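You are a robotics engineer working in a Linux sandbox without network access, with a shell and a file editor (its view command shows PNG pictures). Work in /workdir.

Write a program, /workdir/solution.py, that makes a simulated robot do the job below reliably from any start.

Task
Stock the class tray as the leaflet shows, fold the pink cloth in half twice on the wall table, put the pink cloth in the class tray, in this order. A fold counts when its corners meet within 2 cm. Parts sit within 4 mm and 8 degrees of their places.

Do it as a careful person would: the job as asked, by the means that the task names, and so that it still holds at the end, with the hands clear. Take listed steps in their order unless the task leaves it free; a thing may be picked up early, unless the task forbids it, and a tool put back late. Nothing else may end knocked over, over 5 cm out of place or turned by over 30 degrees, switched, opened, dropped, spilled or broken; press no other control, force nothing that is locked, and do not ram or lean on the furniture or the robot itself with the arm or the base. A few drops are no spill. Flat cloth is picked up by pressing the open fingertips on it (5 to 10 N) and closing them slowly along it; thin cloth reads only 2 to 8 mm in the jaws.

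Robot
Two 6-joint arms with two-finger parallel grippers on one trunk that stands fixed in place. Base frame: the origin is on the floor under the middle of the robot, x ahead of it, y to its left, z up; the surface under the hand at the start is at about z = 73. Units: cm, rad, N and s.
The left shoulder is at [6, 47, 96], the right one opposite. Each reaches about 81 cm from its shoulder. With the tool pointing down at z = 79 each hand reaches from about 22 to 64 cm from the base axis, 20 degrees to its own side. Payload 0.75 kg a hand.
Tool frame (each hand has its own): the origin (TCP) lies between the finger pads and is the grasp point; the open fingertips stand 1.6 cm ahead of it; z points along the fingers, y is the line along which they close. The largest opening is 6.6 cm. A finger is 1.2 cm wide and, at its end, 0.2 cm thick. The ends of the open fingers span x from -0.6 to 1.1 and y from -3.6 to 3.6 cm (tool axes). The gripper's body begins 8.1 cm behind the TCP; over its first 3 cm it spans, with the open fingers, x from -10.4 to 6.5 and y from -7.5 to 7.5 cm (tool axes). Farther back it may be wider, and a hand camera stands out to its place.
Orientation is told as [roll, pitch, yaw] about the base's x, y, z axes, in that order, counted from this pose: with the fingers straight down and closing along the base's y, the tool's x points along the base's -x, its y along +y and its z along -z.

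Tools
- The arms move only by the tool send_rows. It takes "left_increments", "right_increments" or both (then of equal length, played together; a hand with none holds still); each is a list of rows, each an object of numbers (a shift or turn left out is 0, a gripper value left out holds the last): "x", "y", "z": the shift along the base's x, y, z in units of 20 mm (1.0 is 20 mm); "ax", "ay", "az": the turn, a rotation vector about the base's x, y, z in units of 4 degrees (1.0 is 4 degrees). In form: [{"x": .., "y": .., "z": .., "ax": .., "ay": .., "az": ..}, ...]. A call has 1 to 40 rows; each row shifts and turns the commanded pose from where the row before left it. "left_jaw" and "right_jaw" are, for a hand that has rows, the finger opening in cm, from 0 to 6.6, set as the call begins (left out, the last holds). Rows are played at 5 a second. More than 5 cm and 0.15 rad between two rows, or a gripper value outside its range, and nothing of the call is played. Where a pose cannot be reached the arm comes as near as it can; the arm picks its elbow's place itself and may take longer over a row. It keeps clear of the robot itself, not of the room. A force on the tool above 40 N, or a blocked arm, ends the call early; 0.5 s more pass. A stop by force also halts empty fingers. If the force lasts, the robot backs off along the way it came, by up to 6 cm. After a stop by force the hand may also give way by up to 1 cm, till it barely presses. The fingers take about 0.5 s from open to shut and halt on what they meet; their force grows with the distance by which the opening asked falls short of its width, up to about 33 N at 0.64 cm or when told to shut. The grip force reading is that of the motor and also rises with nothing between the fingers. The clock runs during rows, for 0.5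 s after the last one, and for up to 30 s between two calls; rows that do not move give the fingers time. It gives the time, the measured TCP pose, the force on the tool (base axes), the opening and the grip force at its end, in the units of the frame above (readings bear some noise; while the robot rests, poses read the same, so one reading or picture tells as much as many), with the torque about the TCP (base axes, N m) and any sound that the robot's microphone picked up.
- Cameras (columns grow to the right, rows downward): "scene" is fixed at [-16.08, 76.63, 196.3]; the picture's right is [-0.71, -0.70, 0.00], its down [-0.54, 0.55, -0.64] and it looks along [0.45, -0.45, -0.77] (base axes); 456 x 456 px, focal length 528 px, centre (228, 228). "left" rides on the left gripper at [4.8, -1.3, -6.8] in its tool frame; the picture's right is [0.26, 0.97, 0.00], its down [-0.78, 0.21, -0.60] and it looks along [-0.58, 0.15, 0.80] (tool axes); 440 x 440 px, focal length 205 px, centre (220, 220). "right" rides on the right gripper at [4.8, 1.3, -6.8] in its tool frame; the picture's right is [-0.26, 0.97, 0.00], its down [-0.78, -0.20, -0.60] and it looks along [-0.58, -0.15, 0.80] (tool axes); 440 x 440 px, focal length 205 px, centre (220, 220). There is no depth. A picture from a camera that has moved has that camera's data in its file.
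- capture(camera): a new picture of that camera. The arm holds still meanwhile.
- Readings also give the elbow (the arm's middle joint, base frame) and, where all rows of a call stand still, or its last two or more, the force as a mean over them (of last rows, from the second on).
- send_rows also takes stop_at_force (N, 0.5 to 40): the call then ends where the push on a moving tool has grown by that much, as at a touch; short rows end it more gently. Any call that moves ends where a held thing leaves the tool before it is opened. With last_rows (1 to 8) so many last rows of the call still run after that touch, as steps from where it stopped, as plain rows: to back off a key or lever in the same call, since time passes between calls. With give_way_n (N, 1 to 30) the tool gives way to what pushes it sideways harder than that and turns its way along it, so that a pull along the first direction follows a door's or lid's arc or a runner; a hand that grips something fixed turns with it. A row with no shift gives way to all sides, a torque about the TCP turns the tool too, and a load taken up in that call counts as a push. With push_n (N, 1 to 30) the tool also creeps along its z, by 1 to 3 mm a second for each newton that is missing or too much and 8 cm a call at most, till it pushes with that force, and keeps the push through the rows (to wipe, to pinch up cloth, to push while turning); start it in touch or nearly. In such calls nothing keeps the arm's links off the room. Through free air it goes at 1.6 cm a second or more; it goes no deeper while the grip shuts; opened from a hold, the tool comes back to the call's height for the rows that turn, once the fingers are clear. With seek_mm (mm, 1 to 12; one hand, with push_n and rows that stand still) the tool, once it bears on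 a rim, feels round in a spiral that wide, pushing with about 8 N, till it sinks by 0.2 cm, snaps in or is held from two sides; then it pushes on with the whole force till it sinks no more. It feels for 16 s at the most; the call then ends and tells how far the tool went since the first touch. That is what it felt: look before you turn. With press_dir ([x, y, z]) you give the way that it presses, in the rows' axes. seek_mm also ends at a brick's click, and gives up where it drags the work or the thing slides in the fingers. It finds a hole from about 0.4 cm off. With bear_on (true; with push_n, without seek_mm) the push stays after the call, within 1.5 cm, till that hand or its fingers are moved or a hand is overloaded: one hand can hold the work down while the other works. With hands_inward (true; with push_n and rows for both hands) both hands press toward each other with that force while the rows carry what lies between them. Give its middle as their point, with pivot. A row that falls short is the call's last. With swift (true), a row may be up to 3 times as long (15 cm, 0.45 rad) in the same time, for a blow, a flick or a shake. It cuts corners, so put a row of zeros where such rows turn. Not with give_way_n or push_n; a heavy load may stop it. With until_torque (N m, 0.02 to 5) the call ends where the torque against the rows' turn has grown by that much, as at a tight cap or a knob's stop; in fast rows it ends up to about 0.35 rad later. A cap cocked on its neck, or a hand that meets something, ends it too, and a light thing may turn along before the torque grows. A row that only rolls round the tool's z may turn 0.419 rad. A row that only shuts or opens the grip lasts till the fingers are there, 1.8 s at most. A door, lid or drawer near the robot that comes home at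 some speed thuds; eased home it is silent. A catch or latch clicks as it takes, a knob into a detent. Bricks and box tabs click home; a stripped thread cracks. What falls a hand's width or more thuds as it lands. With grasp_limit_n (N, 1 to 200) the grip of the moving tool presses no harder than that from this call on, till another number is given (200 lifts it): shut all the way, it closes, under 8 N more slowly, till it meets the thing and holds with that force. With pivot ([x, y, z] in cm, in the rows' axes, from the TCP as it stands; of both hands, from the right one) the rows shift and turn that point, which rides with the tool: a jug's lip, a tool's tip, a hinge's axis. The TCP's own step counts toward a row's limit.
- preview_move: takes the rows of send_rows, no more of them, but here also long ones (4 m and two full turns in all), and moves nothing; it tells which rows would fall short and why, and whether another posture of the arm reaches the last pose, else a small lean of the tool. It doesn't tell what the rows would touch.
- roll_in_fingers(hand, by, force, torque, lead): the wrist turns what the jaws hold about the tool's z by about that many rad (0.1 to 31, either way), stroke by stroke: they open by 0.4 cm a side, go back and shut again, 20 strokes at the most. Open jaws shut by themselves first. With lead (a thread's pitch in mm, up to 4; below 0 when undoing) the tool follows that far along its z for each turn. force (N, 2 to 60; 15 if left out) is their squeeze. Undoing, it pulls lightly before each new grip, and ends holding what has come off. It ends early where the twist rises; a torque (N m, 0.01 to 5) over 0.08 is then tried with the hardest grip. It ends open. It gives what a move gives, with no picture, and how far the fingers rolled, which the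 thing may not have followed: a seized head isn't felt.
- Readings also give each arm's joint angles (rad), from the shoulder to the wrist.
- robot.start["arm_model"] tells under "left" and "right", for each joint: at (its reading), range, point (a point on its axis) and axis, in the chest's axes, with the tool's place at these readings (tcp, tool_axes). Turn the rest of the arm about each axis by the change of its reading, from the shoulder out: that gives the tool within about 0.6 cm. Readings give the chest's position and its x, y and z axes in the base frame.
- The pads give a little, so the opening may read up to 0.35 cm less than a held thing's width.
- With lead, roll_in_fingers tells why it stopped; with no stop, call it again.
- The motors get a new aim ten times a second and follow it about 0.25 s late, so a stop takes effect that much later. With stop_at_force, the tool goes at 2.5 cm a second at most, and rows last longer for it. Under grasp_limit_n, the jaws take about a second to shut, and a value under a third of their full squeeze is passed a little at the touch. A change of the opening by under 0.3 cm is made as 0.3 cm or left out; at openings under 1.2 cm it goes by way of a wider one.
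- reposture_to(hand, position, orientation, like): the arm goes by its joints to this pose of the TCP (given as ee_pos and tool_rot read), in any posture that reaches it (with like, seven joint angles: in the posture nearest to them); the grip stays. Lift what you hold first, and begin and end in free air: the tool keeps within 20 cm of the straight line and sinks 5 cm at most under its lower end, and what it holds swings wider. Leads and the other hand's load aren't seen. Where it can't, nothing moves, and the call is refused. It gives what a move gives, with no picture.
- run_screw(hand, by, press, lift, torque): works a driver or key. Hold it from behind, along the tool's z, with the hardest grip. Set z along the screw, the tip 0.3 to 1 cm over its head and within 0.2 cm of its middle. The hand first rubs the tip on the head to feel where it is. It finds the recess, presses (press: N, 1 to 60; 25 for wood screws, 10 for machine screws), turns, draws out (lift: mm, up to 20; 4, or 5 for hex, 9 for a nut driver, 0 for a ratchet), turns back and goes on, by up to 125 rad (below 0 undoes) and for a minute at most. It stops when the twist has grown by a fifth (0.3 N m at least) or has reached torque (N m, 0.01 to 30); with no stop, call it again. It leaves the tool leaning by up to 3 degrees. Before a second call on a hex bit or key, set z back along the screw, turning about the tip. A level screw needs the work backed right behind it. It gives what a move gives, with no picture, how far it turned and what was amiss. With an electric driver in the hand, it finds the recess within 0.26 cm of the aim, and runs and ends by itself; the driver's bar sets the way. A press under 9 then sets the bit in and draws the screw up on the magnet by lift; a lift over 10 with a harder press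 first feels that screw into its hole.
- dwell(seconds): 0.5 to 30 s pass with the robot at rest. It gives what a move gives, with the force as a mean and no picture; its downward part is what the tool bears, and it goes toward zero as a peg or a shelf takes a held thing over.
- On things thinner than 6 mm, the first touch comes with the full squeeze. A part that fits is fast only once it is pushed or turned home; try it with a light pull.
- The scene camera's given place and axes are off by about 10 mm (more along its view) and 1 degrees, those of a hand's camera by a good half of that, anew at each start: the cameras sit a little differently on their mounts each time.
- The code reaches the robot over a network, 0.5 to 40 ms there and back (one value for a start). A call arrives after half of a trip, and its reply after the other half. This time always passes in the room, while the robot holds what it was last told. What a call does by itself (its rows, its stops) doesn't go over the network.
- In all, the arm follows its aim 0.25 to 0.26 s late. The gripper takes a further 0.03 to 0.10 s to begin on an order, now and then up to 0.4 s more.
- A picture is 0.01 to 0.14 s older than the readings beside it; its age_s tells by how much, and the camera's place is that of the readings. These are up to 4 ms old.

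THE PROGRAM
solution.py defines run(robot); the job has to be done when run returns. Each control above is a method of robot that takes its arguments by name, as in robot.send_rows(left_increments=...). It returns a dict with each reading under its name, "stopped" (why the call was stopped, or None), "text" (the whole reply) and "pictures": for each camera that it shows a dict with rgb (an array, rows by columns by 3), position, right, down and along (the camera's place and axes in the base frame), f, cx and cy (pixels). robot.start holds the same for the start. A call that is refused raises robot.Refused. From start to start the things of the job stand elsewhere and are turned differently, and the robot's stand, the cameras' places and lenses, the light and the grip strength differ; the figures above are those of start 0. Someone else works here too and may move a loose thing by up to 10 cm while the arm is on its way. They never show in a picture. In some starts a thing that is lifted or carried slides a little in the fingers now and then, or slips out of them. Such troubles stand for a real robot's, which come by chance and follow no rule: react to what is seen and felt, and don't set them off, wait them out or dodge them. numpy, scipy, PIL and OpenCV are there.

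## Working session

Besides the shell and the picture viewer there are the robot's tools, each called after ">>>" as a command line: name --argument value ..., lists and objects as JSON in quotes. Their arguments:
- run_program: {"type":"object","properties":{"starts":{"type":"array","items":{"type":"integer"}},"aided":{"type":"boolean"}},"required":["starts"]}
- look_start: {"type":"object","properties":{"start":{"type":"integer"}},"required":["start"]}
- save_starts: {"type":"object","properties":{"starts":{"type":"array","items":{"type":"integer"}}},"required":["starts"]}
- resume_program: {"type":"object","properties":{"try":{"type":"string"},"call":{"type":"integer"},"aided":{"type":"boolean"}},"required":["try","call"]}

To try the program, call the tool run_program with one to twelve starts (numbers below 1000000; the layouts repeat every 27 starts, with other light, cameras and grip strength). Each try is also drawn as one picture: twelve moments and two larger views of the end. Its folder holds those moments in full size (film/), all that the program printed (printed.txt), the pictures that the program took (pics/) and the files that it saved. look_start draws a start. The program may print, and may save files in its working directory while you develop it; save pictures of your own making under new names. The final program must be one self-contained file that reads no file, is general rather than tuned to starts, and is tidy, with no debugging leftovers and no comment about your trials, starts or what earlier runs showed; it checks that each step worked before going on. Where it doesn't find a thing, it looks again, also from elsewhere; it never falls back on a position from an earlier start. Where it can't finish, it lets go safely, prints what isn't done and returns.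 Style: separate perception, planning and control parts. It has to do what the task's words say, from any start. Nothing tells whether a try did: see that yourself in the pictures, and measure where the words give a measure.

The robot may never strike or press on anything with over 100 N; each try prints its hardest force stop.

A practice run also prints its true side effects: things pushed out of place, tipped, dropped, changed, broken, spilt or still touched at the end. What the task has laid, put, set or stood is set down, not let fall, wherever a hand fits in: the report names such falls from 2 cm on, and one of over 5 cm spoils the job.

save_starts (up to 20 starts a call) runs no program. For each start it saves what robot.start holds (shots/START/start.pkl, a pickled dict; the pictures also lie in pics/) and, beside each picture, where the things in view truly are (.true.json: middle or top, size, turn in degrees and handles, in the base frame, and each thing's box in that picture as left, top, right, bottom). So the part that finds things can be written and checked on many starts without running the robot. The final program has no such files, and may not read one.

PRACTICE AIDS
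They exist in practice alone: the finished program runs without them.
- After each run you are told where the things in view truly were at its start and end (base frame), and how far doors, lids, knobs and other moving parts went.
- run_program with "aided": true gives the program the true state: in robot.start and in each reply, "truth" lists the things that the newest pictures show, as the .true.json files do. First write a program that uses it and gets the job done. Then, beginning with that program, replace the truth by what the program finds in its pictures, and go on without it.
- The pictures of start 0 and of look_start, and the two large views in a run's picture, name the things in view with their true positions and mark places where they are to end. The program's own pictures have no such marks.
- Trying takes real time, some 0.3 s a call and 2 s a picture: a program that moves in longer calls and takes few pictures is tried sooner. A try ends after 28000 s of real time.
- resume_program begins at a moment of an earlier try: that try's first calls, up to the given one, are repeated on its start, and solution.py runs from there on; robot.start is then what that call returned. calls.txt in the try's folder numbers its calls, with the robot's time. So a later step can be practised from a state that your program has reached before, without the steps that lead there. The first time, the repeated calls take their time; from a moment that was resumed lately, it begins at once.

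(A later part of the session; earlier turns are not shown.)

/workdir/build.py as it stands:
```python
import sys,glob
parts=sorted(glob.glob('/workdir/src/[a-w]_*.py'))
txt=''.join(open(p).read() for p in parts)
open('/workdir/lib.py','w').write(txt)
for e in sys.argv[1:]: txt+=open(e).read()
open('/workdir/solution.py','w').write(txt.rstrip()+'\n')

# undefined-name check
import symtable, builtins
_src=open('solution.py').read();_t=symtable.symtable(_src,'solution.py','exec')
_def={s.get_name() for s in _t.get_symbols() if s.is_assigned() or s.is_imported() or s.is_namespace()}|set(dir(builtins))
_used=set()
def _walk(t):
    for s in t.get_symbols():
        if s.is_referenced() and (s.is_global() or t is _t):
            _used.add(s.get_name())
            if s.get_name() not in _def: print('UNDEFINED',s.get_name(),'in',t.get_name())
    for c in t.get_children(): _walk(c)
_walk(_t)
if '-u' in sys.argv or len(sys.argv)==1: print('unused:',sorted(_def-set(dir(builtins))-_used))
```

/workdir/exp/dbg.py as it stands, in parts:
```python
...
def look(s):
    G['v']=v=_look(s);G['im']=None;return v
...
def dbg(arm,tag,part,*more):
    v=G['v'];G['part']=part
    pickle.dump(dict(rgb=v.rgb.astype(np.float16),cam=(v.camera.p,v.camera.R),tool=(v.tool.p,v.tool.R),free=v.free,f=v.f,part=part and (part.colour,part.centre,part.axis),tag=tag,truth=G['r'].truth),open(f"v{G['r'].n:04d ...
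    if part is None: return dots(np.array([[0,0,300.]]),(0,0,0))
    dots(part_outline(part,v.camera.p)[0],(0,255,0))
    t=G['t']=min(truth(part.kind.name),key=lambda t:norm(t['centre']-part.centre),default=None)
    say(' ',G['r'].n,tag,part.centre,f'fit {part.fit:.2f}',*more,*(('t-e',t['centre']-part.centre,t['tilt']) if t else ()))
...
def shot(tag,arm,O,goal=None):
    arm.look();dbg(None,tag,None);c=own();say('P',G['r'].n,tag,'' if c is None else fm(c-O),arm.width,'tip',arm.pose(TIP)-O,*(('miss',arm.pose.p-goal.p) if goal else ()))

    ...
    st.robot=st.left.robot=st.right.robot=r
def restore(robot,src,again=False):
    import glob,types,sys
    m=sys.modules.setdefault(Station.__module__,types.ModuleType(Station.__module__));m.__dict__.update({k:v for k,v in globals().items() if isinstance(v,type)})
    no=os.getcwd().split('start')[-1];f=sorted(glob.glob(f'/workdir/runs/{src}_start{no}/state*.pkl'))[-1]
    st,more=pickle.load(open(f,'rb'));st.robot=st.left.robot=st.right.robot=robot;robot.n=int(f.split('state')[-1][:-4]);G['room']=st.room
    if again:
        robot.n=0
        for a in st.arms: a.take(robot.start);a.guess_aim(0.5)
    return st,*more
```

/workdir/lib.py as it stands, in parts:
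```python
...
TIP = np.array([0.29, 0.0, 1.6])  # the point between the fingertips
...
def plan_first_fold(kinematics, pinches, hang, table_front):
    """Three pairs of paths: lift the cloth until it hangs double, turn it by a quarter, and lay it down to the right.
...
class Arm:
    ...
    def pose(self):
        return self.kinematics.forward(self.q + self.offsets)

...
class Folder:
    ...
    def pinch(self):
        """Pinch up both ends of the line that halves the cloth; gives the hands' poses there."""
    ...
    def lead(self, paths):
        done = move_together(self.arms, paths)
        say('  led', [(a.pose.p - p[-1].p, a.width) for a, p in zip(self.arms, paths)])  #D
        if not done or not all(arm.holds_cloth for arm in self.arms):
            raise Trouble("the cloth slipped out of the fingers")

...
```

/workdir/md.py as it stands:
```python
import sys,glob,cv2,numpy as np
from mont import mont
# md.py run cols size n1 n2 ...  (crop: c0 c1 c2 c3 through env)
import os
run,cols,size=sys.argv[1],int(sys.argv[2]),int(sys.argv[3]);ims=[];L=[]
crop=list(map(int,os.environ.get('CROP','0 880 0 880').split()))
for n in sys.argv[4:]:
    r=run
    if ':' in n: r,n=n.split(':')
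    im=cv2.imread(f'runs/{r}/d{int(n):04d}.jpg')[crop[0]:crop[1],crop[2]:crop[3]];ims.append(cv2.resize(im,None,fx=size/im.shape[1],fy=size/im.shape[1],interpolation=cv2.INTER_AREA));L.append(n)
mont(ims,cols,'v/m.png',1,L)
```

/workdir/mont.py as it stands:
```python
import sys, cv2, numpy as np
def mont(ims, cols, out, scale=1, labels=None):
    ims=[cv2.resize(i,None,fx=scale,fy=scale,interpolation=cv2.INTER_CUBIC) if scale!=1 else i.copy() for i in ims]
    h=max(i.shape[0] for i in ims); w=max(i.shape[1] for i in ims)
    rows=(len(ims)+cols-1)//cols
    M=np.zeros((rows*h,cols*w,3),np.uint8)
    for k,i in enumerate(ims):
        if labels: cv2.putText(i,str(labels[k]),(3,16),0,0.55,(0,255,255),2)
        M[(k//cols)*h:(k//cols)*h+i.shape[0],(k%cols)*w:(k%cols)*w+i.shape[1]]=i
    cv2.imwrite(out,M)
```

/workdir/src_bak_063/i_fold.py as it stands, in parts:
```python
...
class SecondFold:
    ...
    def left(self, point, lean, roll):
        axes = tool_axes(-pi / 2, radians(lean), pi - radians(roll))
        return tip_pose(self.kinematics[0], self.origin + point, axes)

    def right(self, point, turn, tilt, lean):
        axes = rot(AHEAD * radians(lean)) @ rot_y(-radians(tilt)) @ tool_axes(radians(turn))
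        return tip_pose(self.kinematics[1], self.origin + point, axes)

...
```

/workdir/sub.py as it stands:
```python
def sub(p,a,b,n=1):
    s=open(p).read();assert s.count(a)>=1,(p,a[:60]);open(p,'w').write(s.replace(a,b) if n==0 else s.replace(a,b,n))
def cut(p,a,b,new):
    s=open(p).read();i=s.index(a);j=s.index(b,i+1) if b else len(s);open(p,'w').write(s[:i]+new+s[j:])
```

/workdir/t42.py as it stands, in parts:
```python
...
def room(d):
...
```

View /workdir/v/m.png

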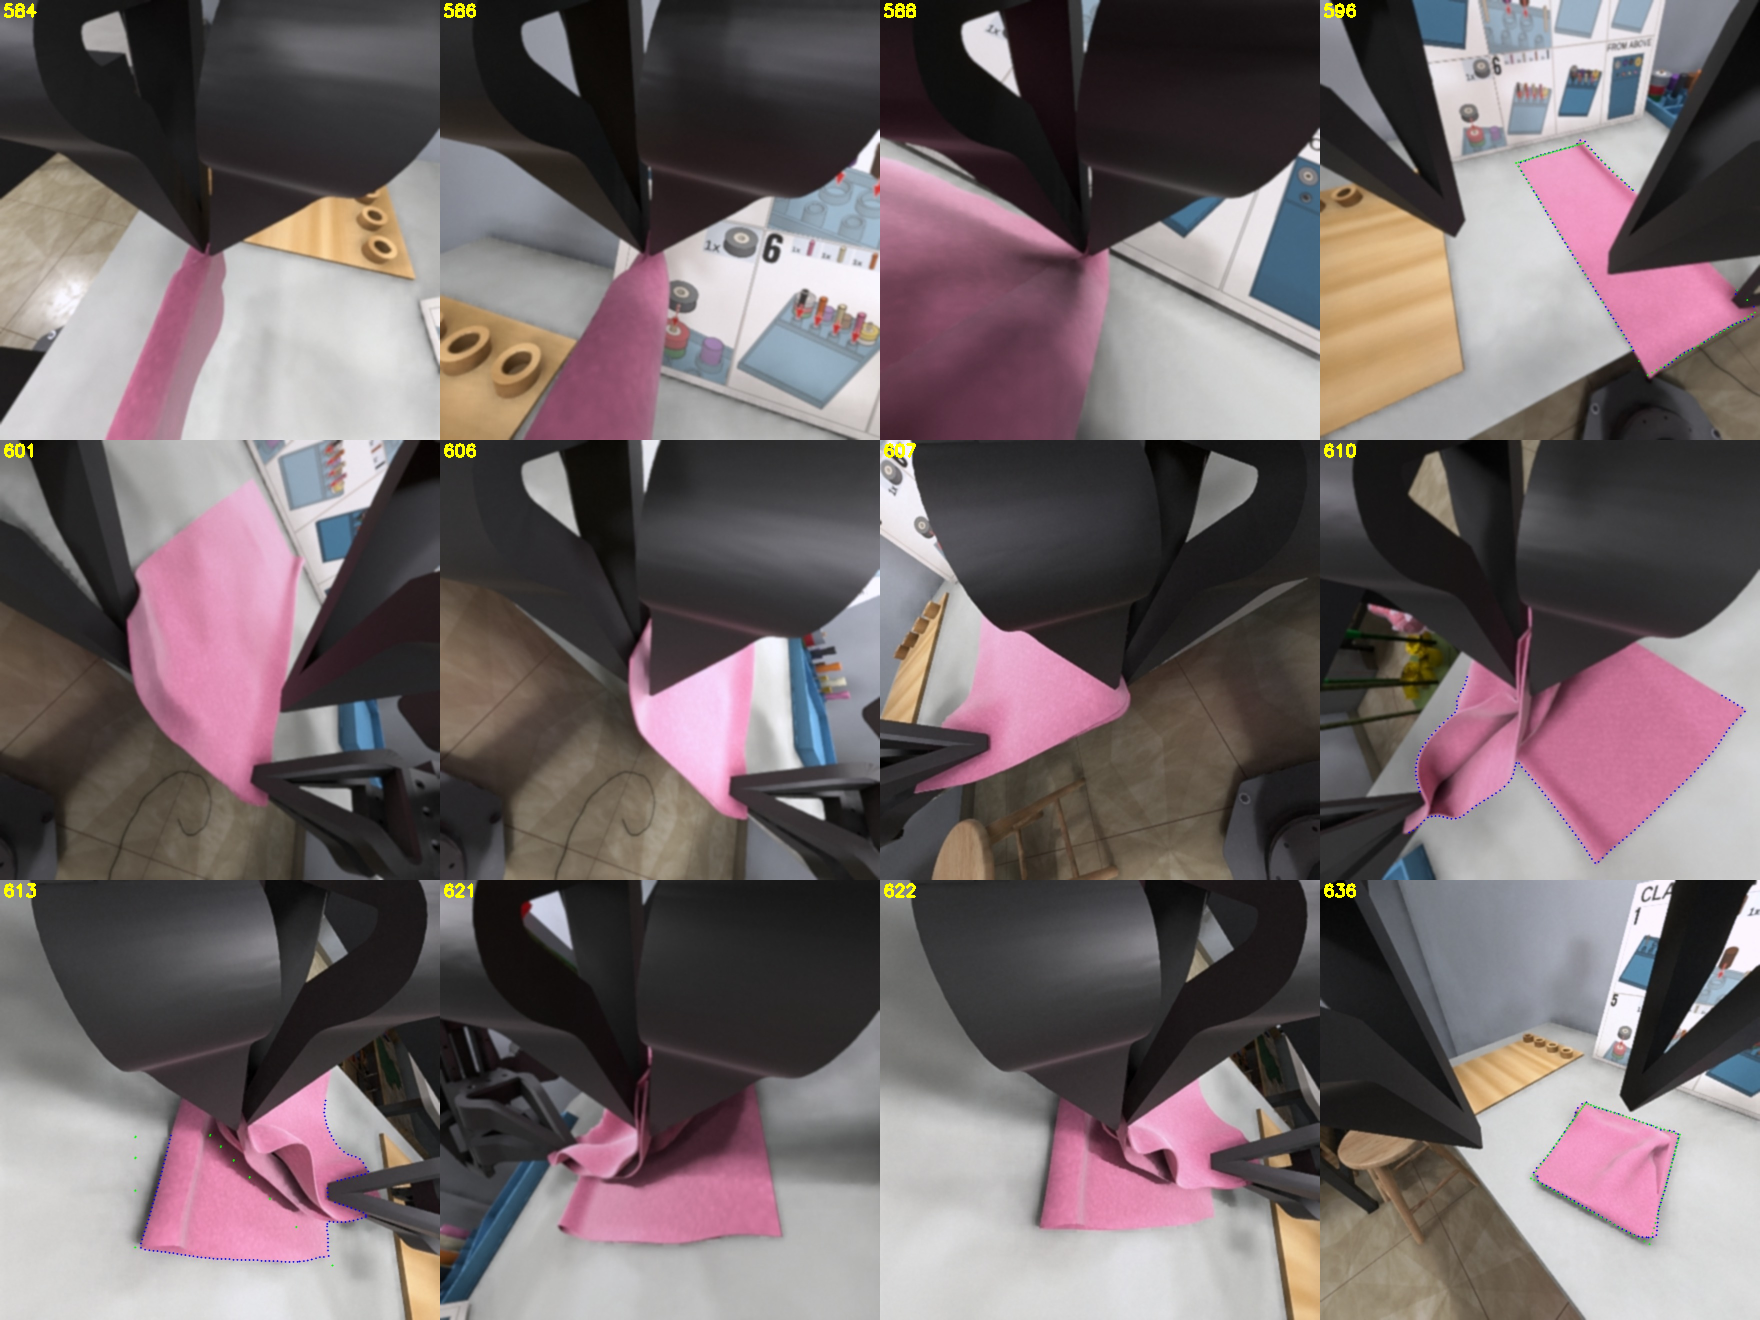

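```bash
cd /workdir && for t in ' under ' ' shut ' ' closed ' ' done '; do for f in runs/089_*/out.txt runs/088_start45[46]/out.txt; do echo -n "${f:14:4} "; grep -E "^P [0-9]+$t" $f | head -1 | cut -d' ' -f3- | sed 's/spread [0-9.]*//; s/miss.*//' | cut -c1-130; done; done
```

```text
1001 under 31.4 -1.5 0.1 | 0.6 -1.8 4.5 | 0.9 -1.5 2.9 | 31.1 -1.3 0.1  5.98 tip [ 0.52 -4.54  2.66] 
1004 under 32.0 -1.4 0.1 | 0.1 -1.0 3.9 | 0.9 -0.9 2.6 | 31.9 -1.0 0.1  5.98 tip [ 0.78 -4.58  2.7 ] 
1007 under 31.7 0.1 0.1 | -1.2 -0.1 3.0 | -1.0 -0.2 2.5 | 31.1 0.4 0.1  6.00 tip [ 0.59 -4.56  2.57] 
1010 under 32.2 0.4 0.1 | 0.8 -1.0 3.9 | 1.4 -0.8 2.7 | 31.8 0.5 0.1  5.96 tip [ 0.57 -4.5   2.52] 
1012 under 31.3 -0.1 0.2 | -1.8 -0.3 2.2 | -1.3 -0.4 1.5 | 31.3 -0.4 0.1  5.96 tip [-0.47 -4.32  2.47] 
1017 under 32.2 -0.3 0.1 | 1.0 -0.4 4.1 | 1.6 -0.3 2.7 | 31.5 -0.1 0.1  6.01 tip [ 0.76 -4.59  2.63] 
1019 under 31.8 -1.6 0.1 | -1.3 -0.2 2.7 | -1.3 -0.4 2.2 | 31.1 -1.1 0.1  5.97 tip [ 0.32 -4.47  2.4 ] 
1020 under 31.3 1.3 0.1 | -1.3 -0.2 3.1 | -0.5 0.0 2.4 | 30.7 1.5 0.1  5.96 tip [ 0.15 -4.35  2.51] 
1022 under 32.2 1.2 0.1 | -0.6 0.3 2.6 | -0.5 -0.0 1.9 | 31.6 1.2 0.1  5.93 tip [-0.16 -4.33  2.46] 
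1023 under 31.2 2.3 0.1 | -1.1 -0.2 3.6 | 0.3 -0.2 2.5 | 31.3 0.5 0.1  5.97 tip [-0.04 -4.64  2.63] 
1024 under 31.8 0.5 0.1 | -1.3 -0.1 2.6 | -1.0 -0.2 2.0 | 31.4 0.8 0.1  5.98 tip [ 0.29 -4.63  2.58] 
1025 under 32.1 -2.0 0.1 | -1.0 -0.5 2.7 | -0.6 -0.6 2.3 | 31.3 -1.6 0.1  6.01 tip [ 0.93 -4.43  2.66] 
454/ under 31.8 2.7 0.1 | -0.6 -0.5 3.8 | -0.3 -1.8 1.2 | 30.3 2.4 0.1  6.02 tip [ 0.08 -4.62  2.7 ] 
456/ under 32.1 0.4 0.1 | 0.3 -0.2 3.6 | 0.5 -0.4 2.7 | 31.2 0.7 0.1  5.97 tip [ 0.37 -4.54  2.57] 
1001 shut 31.3 -1.5 0.1 | -1.6 -0.7 3.4 | -1.0 -1.0 2.7 | 31.1 -1.3 0.1  0.17 tip [ 0.13 -2.75  0.93]
1004 shut 32.0 -1.4 0.1 | -0.9 -0.5 3.4 | 0.0 -0.7 2.8 | 31.9 -1.0 0.1  0.18 tip [ 0.37 -2.87  1.07]
1007 shut 31.7 0.1 0.1 | -1.1 -0.2 3.6 | -1.2 -0.2 3.0 | 31.0 0.4 0.1  0.19 tip [ 0.47 -2.67  0.97]
1010 shut 32.2 0.4 0.1 | -0.5 -0.5 3.3 | 0.7 -0.6 2.7 | 31.8 0.5 0.1  0.20 tip [ 0.38 -2.81  1.  ]
1012 shut 31.3 -0.1 0.2 | -1.6 -0.5 3.0 | -1.1 -0.8 2.5 | 31.3 -0.4 0.1  0.18 tip [ 0.35 -2.83  1.16]
1017 shut 32.1 -0.3 0.1 | 0.0 -0.1 3.8 | 1.1 -0.4 3.2 | 31.5 -0.1 0.1  0.20 tip [ 0.49 -3.05  1.15]
1019 shut 31.7 -1.6 0.1 | -1.1 -0.4 3.6 | -1.3 -0.6 3.0 | 31.1 -1.1 0.1  0.19 tip [ 0.21 -2.79  1.05]
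1020 shut 31.2 1.3 0.1 | -1.4 0.2 3.0 | -0.5 0.1 2.5 | 30.7 1.5 0.1  0.18 tip [ 0.24 -2.68  0.94]
1022 shut 32.2 1.2 0.1 | -0.9 0.2 3.3 | -0.5 -0.0 2.6 | 31.6 1.2 0.1  0.21 tip [ 0.48 -2.66  1.14]
1023 shut 31.1 2.2 0.1 | -1.8 0.1 3.3 | -0.4 -0.1 2.7 | 31.2 0.4 0.1  0.21 tip [-0.34 -2.75  1.02]
1024 shut 31.8 0.5 0.1 | -1.1 -0.3 3.2 | -0.9 -0.4 2.5 | 31.3 0.8 0.1  0.20 tip [ 0.36 -2.84  1.01]
1025 shut 32.1 -2.0 0.1 | -0.9 -0.8 3.3 | -1.0 -0.9 2.7 | 31.3 -1.6 0.1  0.21 tip [ 0.48 -2.8   1.1 ]
454/ shut 31.7 2.7 0.1 | -0.9 -0.2 3.5 | -2.0 -0.7 2.3 | 30.3 2.4 0.1  0.19 tip [-0.09 -2.75  0.94]
456/ shut 32.1 0.4 0.1 | -0.7 0.1 3.4 | -0.6 -0.3 2.7 | 31.3 0.7 0.1  0.20 tip [ 0.36 -2.73  0.96]
1001 closed 0.0 -0.5 -0.0 | -2.0 -1.5 4.3 | -2.0 -2.0 4.0 | -0.3 -0.4 -0.0  0.17 tip [-2.98 -3.85  2.24]
1004 closed -0.2 -0.6 -0.0 | -3.4 -1.3 4.1 | -3.3 -2.0 4.0 | -0.6 -0.3 -0.0  0.21 tip [-3.11 -3.89  2.1 ]
1007 closed -0.1 -0.3 -0.0 | -3.0 -1.1 4.4 | -2.3 -1.4 4.4 | -0.8 0.0 -0.0  0.19 tip [-3.25 -3.9   2.08]
1010 closed 0.5 -0.3 -0.0 | -2.7 -1.3 4.0 | -2.9 -1.9 4.0 | 0.1 -0.2 -0.0  0.20 tip [-3.09 -3.81  2.09]
1012 closed -0.1 0.4 0.1 | -1.7 -1.0 3.4 | -1.6 -1.5 3.6 | -0.1 0.2 -0.0  0.18 tip [-3.18 -3.9   2.02]
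1017 closed 0.2 0.6 -0.0 | -3.4 -0.5 4.7 | -3.5 -1.2 4.4 | -0.5 0.7 -0.0  0.20 tip [-3.19 -3.86  2.35]
1019 closed 0.2 -1.0 -0.0 | -2.8 -1.4 4.3 | -2.3 -1.8 4.3 | -0.5 -0.6 -0.0  0.19 tip [-3.32 -3.82  1.96]
1020 closed -0.7 0.7 -0.0 | -3.9 -0.6 4.0 | -4.0 -1.0 4.0 | -1.3 0.8 -0.0  0.22 tip [-3.33 -3.8   2.18]
1022 closed 0.1 0.2 -0.0 | -2.6 -0.5 4.1 | -2.3 -1.1 3.9 | -0.5 0.3 -0.0  0.21 tip [-3.13 -3.83  2.26]
1023 closed -0.1 1.3 -0.0 | -2.4 -0.3 4.2 | -2.7 -1.0 4.1 | 0.4 -0.5 -0.0  0.21 tip [-3.06 -3.91  2.19]
1024 closed 0.6 -0.1 -0.0 | -1.1 -0.9 3.7 | -1.0 -1.3 4.0 | 0.2 0.1 -0.0  0.18 tip [-3.2  -3.88  2.13]
1025 closed 0.0 -0.6 -0.0 | -2.7 -1.7 3.9 | -1.9 -2.0 3.9 | -0.8 -0.3 -0.0  0.18 tip [-3.26 -3.89  2.01]
454/ closed 0.4 -0.5 -0.0 | -2.5 -1.1 4.3 | -0.7 -2.1 4.4 | -1.0 -0.8 -0.0  0.19 tip [-3.03 -3.78  2.04]
456/ closed 0.2 0.2 -0.0 | -2.9 -0.6 4.4 | -2.5 -1.1 4.2 | -0.6 0.4 -0.0  0.20 tip [-3.27 -3.92  2.25]
1001 done 0.0 -0.5 -0.0 | -0.4 -0.3 0.1 | -0.8 -0.8 0.2 | -0.3 -0.4 -0.0  1.50 tip [-2.39  0.53 11.86]
1004 done -0.2 -0.6 -0.0 | -1.1 0.1 0.1 | -1.3 -0.7 0.2 | -0.6 -0.3 -0.0  1.50 tip [-2.77  0.22 11.62]
1007 done -0.1 -0.3 -0.0 | -1.0 0.3 1.0 | -0.3 -0.2 0.6 | -0.8 0.0 -0.0  1.49 tip [-2.3   0.83 11.69]
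1010 done 0.5 -0.3 -0.0 | -0.7 0.1 1.0 | -0.8 -0.3 1.0 | 0.1 -0.2 -0.0  1.50 tip [-1.78  1.05 11.52]
1012 done -0.1 0.4 0.1 | -0.0 -0.0 0.1 | -0.1 -0.5 0.3 | -0.1 0.2 -0.0  1.47 tip [-2.25  1.14 11.33]
1017 done 0.2 0.6 -0.0 | -1.2 1.3 0.2 | -1.0 0.4 0.2 | -0.5 0.7 -0.0  1.50 tip [-2.39  0.75 12.27]
1019 done 0.2 -1.0 -0.0 | -1.0 -0.1 0.1 | -0.7 -0.8 0.4 | -0.5 -0.6 -0.0  1.48 tip [-2.75  0.5  11.45]
1020 done -0.8 0.7 -0.0 | -1.3 0.6 0.8 | -1.3 0.3 1.0 | -1.3 0.9 -0.0  1.52 tip [-3.15  0.93 11.54]
1022 done 0.1 0.2 -0.0 | -1.1 1.0 0.1 | -1.3 0.3 0.2 | -0.5 0.3 -0.0  1.50 tip [-2.66  0.69 11.98]
1023 done -0.1 1.3 -0.0 | -1.2 1.0 1.8 | -2.0 0.5 2.0 | 0.4 -0.4 -0.0  1.50 tip [-2.57  0.6  11.69]
1024 done 0.7 -0.1 -0.0 | 0.5 0.2 -0.0 | 0.5 -0.1 0.2 | 0.2 0.1 -0.0  1.48 tip [-1.97  0.74 11.96]
1025 done 0.0 -0.6 -0.0 | 0.4 -0.8 -0.0 | 0.5 -1.4 0.2 | -0.8 -0.3 -0.0  1.48 tip [-2.49  0.74 11.68]
454/ done 0.4 -0.5 -0.0 | -1.3 0.2 -0.0 | -0.3 -0.9 0.5 | -1.0 -0.8 -0.0  1.48 tip [-2.97  0.33 11.37]
456/ done 0.2 0.2 -0.0 | -1.4 1.0 -0.0 | -1.1 0.3 0.3 | -0.6 0.4 -0.0  1.50 tip [-2.52  0.58 11.68]
```

```bash
cd /workdir && for f in runs/089_*/out.txt runs/088_start45[46]/out.txt; do echo -n "${f:14:4} "; grep -B1 -E "^P [0-9]+ f1" $f | tail -2 | sed 's/array//g; s/spread [0-9.]*//' | tr -s ' ' | tr '\n' ' ' | cut -c1-220; echo; done; grep -c 'LOST AIM' runs/089_*/out.txt | cut -d: -f2 | tr '\n' ' '; sed -n '/^def move_together/,/^def /p;/^class Arm/,$p' src/m_arm.py
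```

```text
1001  led [(([-0.11, -0.16, -0.09]), 0.2), (([ 0.36, -0.3 , -1.38]), 0.17)] P 633 f1 17.1 9.7 -0.6 | -16.5 10.9 -0.5 | -16.2 10.3 -0.7 | 16.8 9.9 -0.6 0.20 tip [15.33 0.89 0.65] 

1004  led [(([-0.08, -0.2 , 0.56]), 0.23), (([0.34, 0.04, 0.07]), 0.16)] P 641 f1 17.3 9.5 -1.6 | -16.2 11.5 -1.4 | -16.1 10.8 -1.6 | 17.2 10.1 -1.6 0.23 tip [15.41 0.69 0.25] 

1007  led [(([-0.01, -0.01, -0.01]), 0.22), (([ 0.1 , 0.12, -0.24]), 0.19)] P 604 f1 17.2 10.5 -1.2 | -16.4 11.2 -1.1 | -16.6 10.8 -1.3 | 16.5 10.8 -1.2 0.22 tip [15.56 0.75 0.12] 

1010  led [(([-0.04, -0.48, -0.07]), 0.14), (([ 0.44, -0.17, -0.93]), 0.23)] P 597 f1 17.1 11.9 -0.8 | -16.4 11.6 -0.7 | -16.2 11.3 -0.9 | 16.7 12.0 -0.8 0.14 tip [15.47 0.67 0.44] 

1012  led [(([-0.23, -0.54, 0.11]), 0.15), (([0.03, 0.28, 0.37]), 0.18)] P 683 f1 17.1 10.2 -1.5 | -16.1 11.8 -1.4 | -15.8 11.2 -1.6 | 17.1 10.0 -1.6 0.15 tip [15.47 0.4 -0.13] 

1017  led [(([-0.07, -0.19, -0.1 ]), 0.22), (([ 0.14, -0.1 , -1.05]), 0.2)] P 611 f1 17.9 10.7 -0.7 | -15.7 11.9 -0.7 | -15.8 11.5 -0.7 | 17.2 10.9 -0.7 0.22 tip [15.5 0.78 0.48] 

1019  led [(([-0.27, -0.08, -0.22]), 0.19), (([ 0.24, -0.15, -0.12]), 0.23)] P 610 f1 17.7 9.2 -1.1 | -15.7 11.0 -1.0 | -16.1 10.4 -1.1 | 17.0 9.6 -1.1 0.19 tip [15.39 0.85 -0.05] 

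1020  led [(([-0.1 , -0.42, 0.56]), 0.15), (([ 0.11, -0.12, -1.11]), 0.18)] P 574 f1 16.3 12.5 -1.0 | -17.4 11.9 -1.0 | -17.2 11.7 -1.4 | 15.7 12.6 -1.0 0.15 tip [15.43 0.66 0.84] 

1022  led [(([ 0.17, 0.03, -0.04]), 0.23), (([0.39, 0.21, 0.32]), 0.19)] P 630 f1 17.3 10.6 -1.5 | -16.4 11.5 -1.4 | -16.4 10.7 -1.6 | 16.6 10.7 -1.5 0.23 tip [15.5 0.72 -0.18] 

1023  led [(([-0.26, -0.65, -0.21]), 0.21), (([ 0.23, -0.05, -0.61]), 0.19)] P 588 f1 16.7 12.8 -0.9 | -16.7 12.2 -0.8 | -16.0 11.5 -1.0 | 16.7 11.1 -0.9 0.21 tip [15.42 0.52 0.2 ] 

1024  led [(([-0.4 , -0.11, 0.37]), 0.22), (([-0.3 , -0.24, -0.25]), 0.18)] P 621 f1 17.4 10.8 -1.4 | -16.2 11.2 -1.6 | -16.2 10.7 -2.0 | 16.9 11.1 -1.4 0.22 tip [15.57 0.88 0.32] 

1025  led [(([-0.22, -0.14, -0.35]), 0.21), (([-0.01, 0.03, 0.13]), 0.21)] P 629 f1 17.8 9.4 -1.2 | -15.5 11.4 -1.1 | -15.7 10.9 -1.3 | 17.0 9.7 -1.2 0.21 tip [15.42 0.73 -0.24] 

454/  led [(([-0.21, 0.35, -0.38]), 0.13), (([ 0.1 , -0.1 , 0.12]), 0.15)] P 140 f1 17.2 12.4 -1.2 | -16.5 11.2 -1.2 | -17.0 10.1 -3.0 | 15.7 12.1 -1.2 0.13 tip [15.51 1.05 -0.25] 

456/  led [(([-0.13, -0.14, -0.1 ]), 0.2), (([0.31, 0.04, 0.03]), 0.21)] P 142 f1 17.2 10.7 -1.3 | -15.6 11.9 -1.3 | -15.9 11.0 -1.3 | 16.4 10.9 -1.3 0.20 tip [15.51 0.73 -0.07] 

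0 0 0 2 0 1 1 2 0 3 2 0 class Arm:
    """Moves one hand to true poses, allowing for joint friction and joint offsets."""

    def __init__(self, robot, side):
        self.robot, self.side = robot, side
        self.kinematics = Kinematics(side)
        self.camera = HandCamera(self.kinematics)
        self.lag = Lag(self.kinematics)
        self.offsets = np.zeros(6)
        self.way, self.turned_at = np.zeros(6), np.zeros(6)
        self.take(robot.start)
        self.aim = self.q.copy()
        self.aim_known = False
        self.load = self.other = None

    def take(self, reply):
        turn = Rotation.from_euler("xyz", reply[self.side + "_tool_rot"]).as_matrix()
        self.read = Pose(reply[self.side + "_ee_pos"], turn @ TOOL_DOWN)
        self.q = self.kinematics.inverse(self.read, np.delete(reply[self.side + "_joint angles"], 2))
        self.width = reply[self.side + "_width"]
        self.force = np.array(reply[self.side + "_contact_force"])
        self.reply = reply

    @property
    def pose(self):
        return self.kinematics.forward(self.q + self.offsets)

    @property
    def holds_cloth(self):
        return 0.05 < self.width < 1.0

    def angles(self, pose, near=None):
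        """The joint readings at which the tool truly has this pose."""
        return self.kinematics.inverse(pose, (self.q if near is None else near) + self.offsets) - self.offsets

    def jump(self, pose):
        """Go to a pose through free air by the joints; the command is exactly known afterwards."""
        q = self.kinematics.inverse(pose) - self.offsets
        self.way = np.sign(q - self.q)
        aim = q + self.lag.expected(q, self.way)
        goal = self.kinematics.forward(aim)
        orientation = Rotation.from_matrix(goal.R @ TOOL_DOWN).as_euler("xyz")
        self.take(self.robot.reposture_to(hand=self.side, position=goal.p.tolist(), orientation=orientation.tolist(),
                                          like=np.insert(aim, 2, 0.0).tolist()))
        self.aim, self.aim_known = aim, True

    def renew_aim(self):
        """In free air, set a command that was only reckoned."""
        if not self.aim_known and self.q[WRIST] > 0.2:
            with suppress(self.robot.Refused):
                self.jump(self.pose)

    def trace(self, poses, step):
        """Joint angles along straight lines through the poses, easing out at the end."""
        here, q, angles = self.pose, self.q, []
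        for pose in poses:
            shift, turn = here.gap(pose)
            count = max(1, ceil(shift / step), ceil(turn / (0.035 * step)))
            for share in np.arange(1, count + 1) / count:
                q = self.angles(here.toward(pose, share), q)
                angles.append(q)
            here = pose
        before = angles[-2] if len(angles) > 1 else self.q
        if abs(q - before).max() > 0.02:
            angles.insert(-1, 0.25 * before + 0.75 * q)
        return angles

    def aims(self, angles, least=radians(0.1)):
        """Commands that lead each joint by its friction in the way that it turns."""
        aims, last, self.turned_at = [], self.q, self.q
        for q in angles:
            turning = abs(q - last) > least
            way = np.where(turning, np.sign(q - last), self.way)
            self.turned_at = np.where(way != self.way, last, self.turned_at)
            self.way, last = way, np.where(turning, q, last)
            aims.append(q + self.lag.expected(q, self.way))
        return aims

    def rows(self, aims):
        rows, here = [], self.kinematics.forward(self.aim)
        for aim in aims:
            pose = self.kinematics.forward(aim)
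            shift, turn = here.gap(pose)
            count = max(1, ceil(shift / 4.8), ceil(turn / 0.145))
            values = np.r_[(pose.p - here.p) / ROW_SHIFT, rot_vector(pose.R @ here.R.T) / ROW_TURN] / count
            rows += [dict(zip(("x", "y", "z", "ax", "ay", "az"), values.tolist()))] * count
            here = pose
        self.aim = aims[-1]
        return rows

    def guess_aim(self, friction=1.0):
        """Reckon the command from the readings after a call has changed it by itself."""
        self.aim = self.q + friction * self.lag.expected(self.q, self.way)
        self.aim_known = False

    def review(self):
        """Learn from the joints that have just slid: their lag if the command is known, else the command."""
        slid = (self.q - self.turned_at) * self.way
        if abs(self.aim - self.q - self.lag.expected(self.q, self.way)).max() > radians(3.0):
            say('  LOST AIM', self.side, np.degrees(self.aim - self.q), self.q)  #D
            self.guess_aim()
        elif self.aim_known:
            self.lag.learn(self.q, self.way, self.aim - self.q, slid > radians(1.0))
        else:
            self.aim = np.where(slid > radians(0.6), self.q + self.lag.expected(self.q, self.way), self.aim)

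    def move(self, *poses, step=3.0, **options):
        return follow({self: self.trace(poses, step)}, **options)

    def can_follow(self, poses):
        """Whether the robot would play this path to its end."""
        rows = copy(self).rows(self.trace(poses, 2.5))
        return "fall short" not in self.robot.preview_move(**{self.side + "_increments": rows[:40]})["text"]

    def turns_to(self, point, target, joints):
        return self.kinematics.nudge(self.q + self.offsets, point, target, joints)

    def turn(self, *turns, free=True):
        """Turn some joints a little from where they are; the others rest in the middle of their friction."""
        angles, self.way = [self.q + turn for turn in turns], np.zeros(6)
        if play({self: self.rows(self.aims(angles, radians(0.025)))}) and free:
            self.lag.correct(self.way, angles[-1] - self.q)

    def nudge(self, point, target):
        """Correct the place of a point of the tool without the shoulder, which sticks the most."""
        self.turn(self.turns_to(point, target, [WAIST, ELBOW, WRIST]))

    def jaws(self, width, rows=2, **options):
        """Work the fingers while no joint leans on its friction, so that the hand keeps still."""
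        self.way = np.zeros(6)
        play({self: self.rows([self.q + self.lag.expected(self.q, self.way)] * rows)}, width, **options)

    def picture(self):
        return self.robot.capture(camera=self.side)["pictures"][self.side]

    def look(self):
        return self.camera.view(self.picture(), self.q, self.offsets, self.width)


def play(rows, jaw=None, **options):
    """Send each arm its rows; false if the robot stopped, which sets both arms' commands to where they are."""
    first_arm, count = next(iter(rows)), max(map(len, rows.values()))
    for first in range(0, count, 40):
        call = {arm.side + "_increments": (own + [{}] * (count - len(own)))[first:first + 40] for arm, own in rows.items()}
        call.update({arm.side + "_jaw": float(jaw) for arm in rows if jaw is not None})
        reply = first_arm.robot.send_rows(**call, **options)
        for arm in (first_arm, first_arm.other):
            arm.take(reply)
            if reply["stopped"]:
                arm.guess_aim(0.0)
        if reply["stopped"]:
            return False
    return True


def follow(angles, **options):
    """Lead each arm through its list of joint angles."""
    done = play({arm: arm.rows(arm.aims(own)) for arm, own in angles.items()}, **options)
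    for arm in angles if done else ():
        arm.review()
    return done


def move_together(arms, paths, **options):
def move_together(arms, paths, **options):
    """Move both hands along paths with equally many close poses."""
    """Move both hands along paths with equally many close poses."""
    angles = {arm: [arm.q] for arm in arms}
    angles = {arm: [arm.q] for arm in arms}
    for arm, path in zip(arms, paths):
    for arm, path in zip(arms, paths):
        for pose in path:
        for pose in path:
            angles[arm].append(arm.angles(pose, angles[arm][-1]))
            angles[arm].append(arm.angles(pose, angles[arm][-1]))
    return follow({arm: own[1:] for arm, own in angles.items()}, **options)
    return follow({arm: own[1:] for arm, own in angles.items()}, **options)




def glide(arms, goals, step=1.5, **options):
def glide(arms, goals, step=1.5, **options):
    """Move both hands straight to their goals."""
    gaps = np.array([arm.pose.gap(goal) for arm, goal in zip(arms, goals)])
    count = max(2, ceil((gaps / (step, 0.08)).max()))
    shares = np.arange(1, count + 1) / count
    return move_together(arms, [[arm.pose.toward(goal, share) for share in shares] for arm, goal in zip(arms, goals)], **options)


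def press(rows, force, **options):
    """Play rows while the fingertips press on the table; the soft arms would skid outward under a push straight down."""
    play(rows, push_n=force, press_dir=[-0.37, 0, -0.93], **options)
    for arm in rows:
        arm.guess_aim(0.0)


def level_fingertips(arms, force):
    """Tilt the pressing hands in small steps until both fingertips of each bear alike."""
    ways = dict.fromkeys(arms, 0)
    for _ in range(8):
        rows = {}
        for arm in arms:
            closing = arm.pose.R[:, 1]
            tilt = degrees(closing[2]) + 0.1
            way = -np.sign(tilt) * (abs(tilt) > 0.13)
            step = way * radians(0.75 * abs(tilt) + (0.08 if way == ways[arm] else 0.25))
            turn = unit(np.cross(closing, UP)) * step / ROW_TURN
            rows[arm], ways[arm] = [{"ax": turn[0], "ay": turn[1]}, {}], way or ways[arm]
        say('  tilt', [round(degrees(a.pose.R[2, 1]), 2) for a in arms])  #D
        if not any(own[0]["ax"] or own[0]["ay"] for own in rows.values()):
            return
        press(rows, force)
```

```bash
cd /workdir && for f in runs/089_*/out.txt; do echo -n "${f:14:4} "; grep -E "^P [0-9]+ f1" $f | sed -n 2p | cut -c1-130; done; grep -h ' closed ' runs/089_start10{22,10,20}/out.txt | cut -c1-12; grep -h ' strip ' runs/089_*/out.txt | grep T | cut -c1-150; CROP="380 880 0 880" python md.py x 2 880 089_start1023:621 089_start1023:613
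```

```text
1001 P 631 f1 16.8 0.6 -11.1 | -16.8 0.5 -11.4 | -16.4 -1.8 -11.9 | 16.5 -0.0 -11.9 spread 33.6 0.20 tip [15.37  0.99 -0.04]
1004 P 639 f1 17.3 0.6 -11.2 | -16.3 -0.3 -12.8 | -16.2 -0.9 -12.7 | 17.1 0.2 -11.9 spread 33.7 0.23 tip [15.44  1.11 -0.05]
1007 P 602 f1 17.1 1.3 -11.2 | -16.5 0.1 -11.9 | -16.6 -1.8 -12.3 | 16.4 1.0 -11.9 spread 33.9 0.22 tip [15.52  1.06 -0.16]
1010 P 595 f1 17.6 0.8 -11.5 | -16.1 0.0 -12.1 | -15.9 -1.7 -12.6 | 17.2 0.5 -12.0 spread 33.7 0.14 tip [15.35  1.15 -0.01]
1012 P 681 f1 16.9 0.4 -11.6 | -16.8 0.8 -11.9 | -16.1 -0.8 -12.3 | 16.8 0.1 -12.0 spread 33.7 0.15 tip [15.32  1.16 -0.03]
1017 P 609 f1 17.5 1.8 -11.4 | -16.2 1.0 -11.9 | -16.1 -1.5 -12.4 | 16.7 1.6 -12.0 spread 33.8 0.22 tip [15.5   1.12 -0.01]
1019 P 608 f1 17.6 0.6 -11.0 | -16.0 -0.1 -11.6 | -16.1 -2.1 -12.1 | 16.9 0.2 -11.6 spread 33.8 0.19 tip [15.56  1.14 -0.02]
1020 P 572 f1 16.5 2.2 -11.0 | -17.0 0.8 -12.1 | -16.9 -1.3 -12.5 | 15.9 2.0 -11.9 spread 33.6 0.15 tip [15.3   1.06  0.04]
1022 P 628 f1 16.9 1.3 -11.8 | -16.7 0.8 -11.7 | -16.6 -1.1 -12.1 | 16.4 1.3 -12.5 spread 33.6 0.23 tip [15.59  0.81 -0.14]
1023 P 586 f1 16.5 2.4 -12.0 | -17.0 1.7 -11.4 | -16.3 -1.2 -12.1 | 16.3 2.0 -12.2 spread 33.5 0.21 tip [15.42  1.17  0.18]
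1024 P 619 f1 17.5 1.6 -11.5 | -16.0 0.7 -11.8 | -15.9 -1.4 -12.1 | 16.9 1.2 -12.5 spread 33.5 0.22 tip [15.52  1.09 -0.03]
1025 P 627 f1 17.7 0.7 -11.0 | -15.9 0.3 -11.9 | -16.0 -2.1 -12.3 | 16.9 0.3 -11.6 spread 33.8 0.21 tip [15.55  1.25  0.07]
P 659 closed
P 629 closed
P 603 closed
  641 strip [30.56  0.77 64.34 -0.18 64.51 13.49 30.99 14.28] T 64.3 12.8 73.1 | 31.0 13.9 73.2 | 31.3 13.3 73.0 | 64.1 13.0 73.1 spread 33.3
  646 strip [29.63  0.88 63.55 -0.54 63.9  13.04 30.52 14.35] T 63.7 12.4 73.1 | 30.3 14.0 72.9 | 30.7 13.5 72.6 | 63.5 12.6 73.1 spread 33.4
  649 strip [30.19  1.28 64.17  0.09 64.6  13.59 30.59 14.73] T 64.3 12.7 73.1 | 30.7 14.6 73.1 | 31.0 14.0 72.9 | 64.2 13.1 73.1 spread 33.7
  612 strip [25.78  0.86 59.79  0.59 59.94 14.1  26.16 14.28] T 59.8 13.8 73.1 | 26.2 14.4 73.2 | 26.0 14.0 72.9 | 59.1 14.1 73.1 spread 33.8
  617 strip [25.03  0.76 59.22  0.29 59.28 13.82 25.66 14.12] T 59.2 13.6 73.1 | 25.7 14.2 73.2 | 25.5 13.9 72.7 | 58.5 13.9 73.1 spread 33.7
  605 strip [25.18  0.65 59.29  0.98 58.97 15.02 25.12 14.77] T 59.0 14.6 73.1 | 25.6 14.6 73.2 | 25.8 14.3 72.8 | 58.6 14.7 73.1 spread 33.4
  691 strip [24.47  0.66 59.35  0.56 58.86 13.91 25.53 14.87] T 58.5 14.2 73.2 | 25.4 14.8 73.1 | 25.8 14.3 72.7 | 58.5 14.0 73.1 spread 33.1
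  619 strip [30.49  1.41 64.78 -0.65 64.6  13.69 31.09 14.67] T 64.8 14.2 73.1 | 31.5 15.0 73.1 | 31.5 14.6 73.1 | 64.1 14.4 73.1 spread 33.3
  624 strip [29.52  0.95 63.91 -0.36 64.18 13.29 30.45 14.67] T 64.3 13.9 73.1 | 30.8 15.0 73.0 | 30.8 14.6 72.7 | 63.6 14.1 73.1 spread 33.5
  618 strip [30.21  0.53 64.29  0.12 64.62 13.52 31.02 14.07] T 64.8 12.3 73.1 | 31.5 13.9 73.2 | 31.1 13.5 73.0 | 64.1 12.8 73.1 spread 33.7
  623 strip [29.31  0.82 63.25 -0.39 63.96 13.12 30.38 14.12] T 64.1 11.9 73.1 | 30.6 14.0 73.0 | 30.4 13.5 72.5 | 63.4 12.4 73.1 spread 33.7
  582 strip [26.14  1.58 60.48  0.42 59.8  14.77 26.2  14.6 ] T 59.1 15.3 73.1 | 25.5 14.7 73.0 | 25.7 14.6 72.7 | 58.5 15.5 73.1 spread 33.6
  638 strip [30.15 -0.3  64.28  1.09 64.16 14.65 30.52 14.02] T 64.2 14.6 73.1 | 30.9 14.6 73.1 | 31.0 13.9 72.9 | 63.6 14.6 73.1 spread 33.3
  596 strip [29.62 -0.05 63.96  1.09 63.31 15.41 29.88 14.47] T 63.2 16.2 73.1 | 29.9 14.7 72.8 | 30.8 14.5 72.7 | 63.3 14.4 73.1 spread 33.4
  629 strip [24.03  0.33 58.42  0.63 58.29 14.12 24.65 13.9 ] T 58.6 13.8 73.1 | 25.1 14.0 72.5 | 25.2 13.6 72.2 | 58.1 14.1 73.1 spread 33.5
  637 strip [30.24  1.28 64.38 -0.29 64.63 13.35 30.98 14.71] T 64.7 12.3 73.1 | 31.3 14.3 73.2 | 31.2 14.0 73.0 | 63.9 12.8 73.1 spread 33.5
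  642 strip [29.44  0.69 63.75 -0.09 64.15 13.06 30.45 14.72] T 64.2 12.1 73.1 | 30.7 14.4 73.1 | 30.7 14.0 72.7 | 63.4 12.5 73.1 spread 33.6
```

View /workdir/v/m.png

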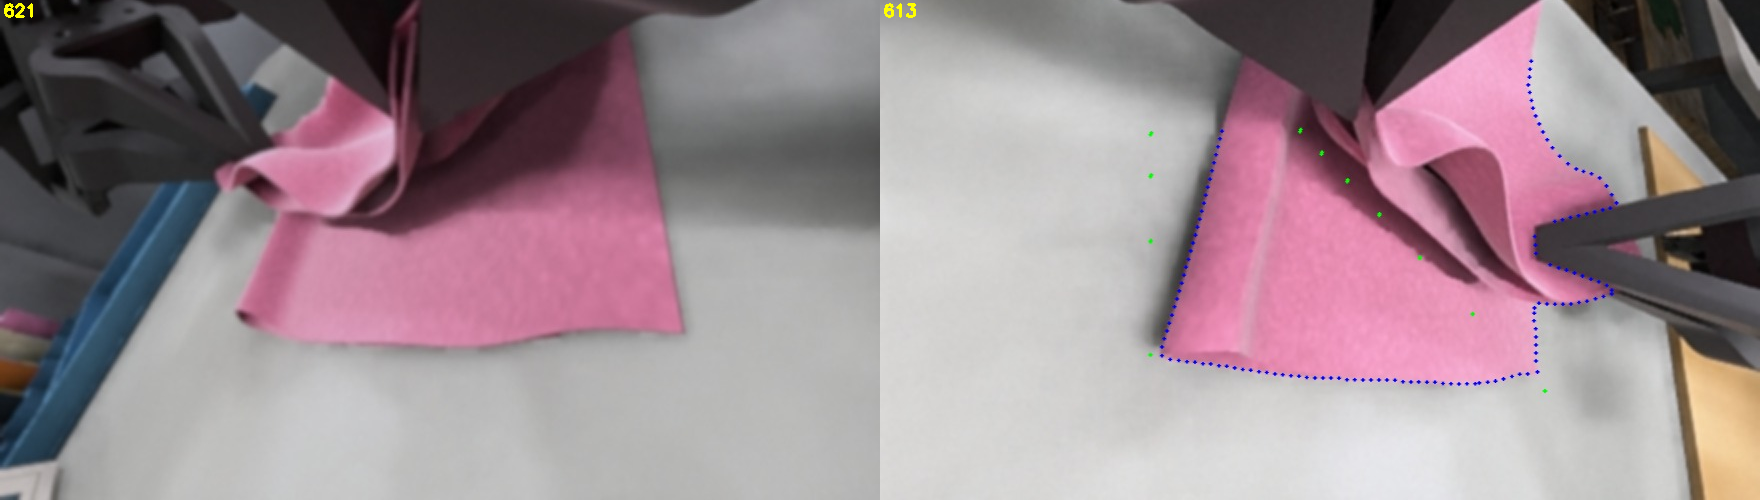

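```bash
cd /workdir && python - <<'E'
from sub import *
sub('exp/dbg.py',"def restore(robot,src,again=False):","def restore(robot,src,again=False,at=-1):")
sub('exp/dbg.py',"state*.pkl'))[-1]","state*.pkl'))[at]")
E
cat > exp/s4.py <<'E'
def go(robot):
    st,folder=restore(robot,'089',at=0);G['limit']=1100
    poses=folder.pinch()
    for k,paths in enumerate(plan_first_fold(folder.kinematics,poses,folder.hang,folder.room.low[0])):
        n=len(paths[0]);step=(8,11,4)[k]
        for i in range(0,n,step):
            folder.lead([p[i:i+step] for p in paths])
            shot('f%d'%k,folder.left,folder.left.pose(TIP));
            if k==2: folder.right.look();dbg(None,'',None)
E
python build.py exp/dbg.py exp/s4.py; grep -n '^52[6-9]\|^ *52[6-9]' runs/089_start1023/calls.txt | cut -c1-120
```

```text
526:526 663.1 s send_rows
527:527 664.3 s send_rows
528:528 664.3 s capture
529:529 668.4 s send_rows
```

>>> resume_program --try "089_start1023" --call 528 --aided true

```text
start 1023: the program ran to its end; ended at 767 s after 81 calls; force stops 0; side effects: class cloth is still touched; picture: runs/090_start1023/film.png
truly, at the start (base frame, cm): class tray middle [59.7, -28.8, 76.4], turned -95.0 degrees; ribbon spool middle [47.3, 52.9, 73.9], turned -26.0 degrees; ribbon spool middle [39.4, 45.4, 74.5], turned 57.0 degrees; ribbon spool middle [69.4, 40.0, 74.2], turned 102.0 degrees; ribbon spool middle [55.0, 37.4, 74.5], turned 150.0 degrees; ribbon spool middle [40.5, 32.7, 74.5], turned -29.0 degrees; stamen tube middle [62.1, 44.9, 77.0], turned -171.0 degrees; stamen tube middle [67.3, 51.2, 76.4], turned 8.0 degrees; stamen tube middle [38.8, 38.6, 77.0], turned 28.0 degrees; stamen tube middle [63.2, 25.6, 76.4], turned -12.0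 degrees; tint pot middle [49.4, 26.6, 74.3], turned 2.0 degrees; tint pot middle [73.3, 50.7, 75.1], turned -178.0 degrees; pink cloth middle [50.7, 6.5, 73.1], its own corners [[36.8, 23.0, 73.1], [36.7, -10.2, 73.1], [64.4, -9.6, 73.1], [64.6, 22.5, 73.1]], 98% lying open; wall table top [56.1, 5.0, 73.0], turned -90.0 degrees; class tray top [54.0, -28.3, 73.5], turned -95.0 degrees; parts board middle [52.2, 39.5, 74.1], turned -90.0 degrees
truly, at the end (base frame, cm): class tray middle [59.6, -28.8, 76.4], turned -95.0 degrees; ribbon spool middle [73.7, -22.3, 74.7], turned -86.0 degrees; ribbon spool middle [72.3, -37.8, 74.7], turned -13.0 degrees; ribbon spool middle [73.8, -22.2, 76.5], turned 123.0 degrees; ribbon spool middle [72.3, -37.8, 76.5], turned 30.0 degrees; ribbon spool middle [73.8, -22.2, 78.3], turned -48.0 degrees; stamen tube middle [68.4, -22.6, 77.2], turned 119.0 degrees; stamen tube middle [68.0, -27.2, 77.2], turned -52.0 degrees; stamen tube middle [67.6, -31.9, 77.2], turned 8.0 degrees; stamen tube middle [67.2, -36.4, 77.2], turned -53.0 degrees; tint pot middle [73.8, -27.8, 75.9], turned 139.0 degrees; tint pot middle [73.3, -32.3, 75.9], turned 137.0 degrees; pink cloth middle [47.5, 8.9, 73.3], its own corners [[63.9, 16.0, 73.1], [30.4, 14.9, 73.1], [30.8, 14.2, 72.8], [63.8, 15.3, 73.1]], 47% lying open; class tray top [53.9, -28.3, 73.5], turned -95.0 degrees; leaflet middle [73.5, 6.5, 87.7], turned -90.0 degrees; parts board middle [52.2, 39.5, 74.1], turned -90.0 degrees
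```

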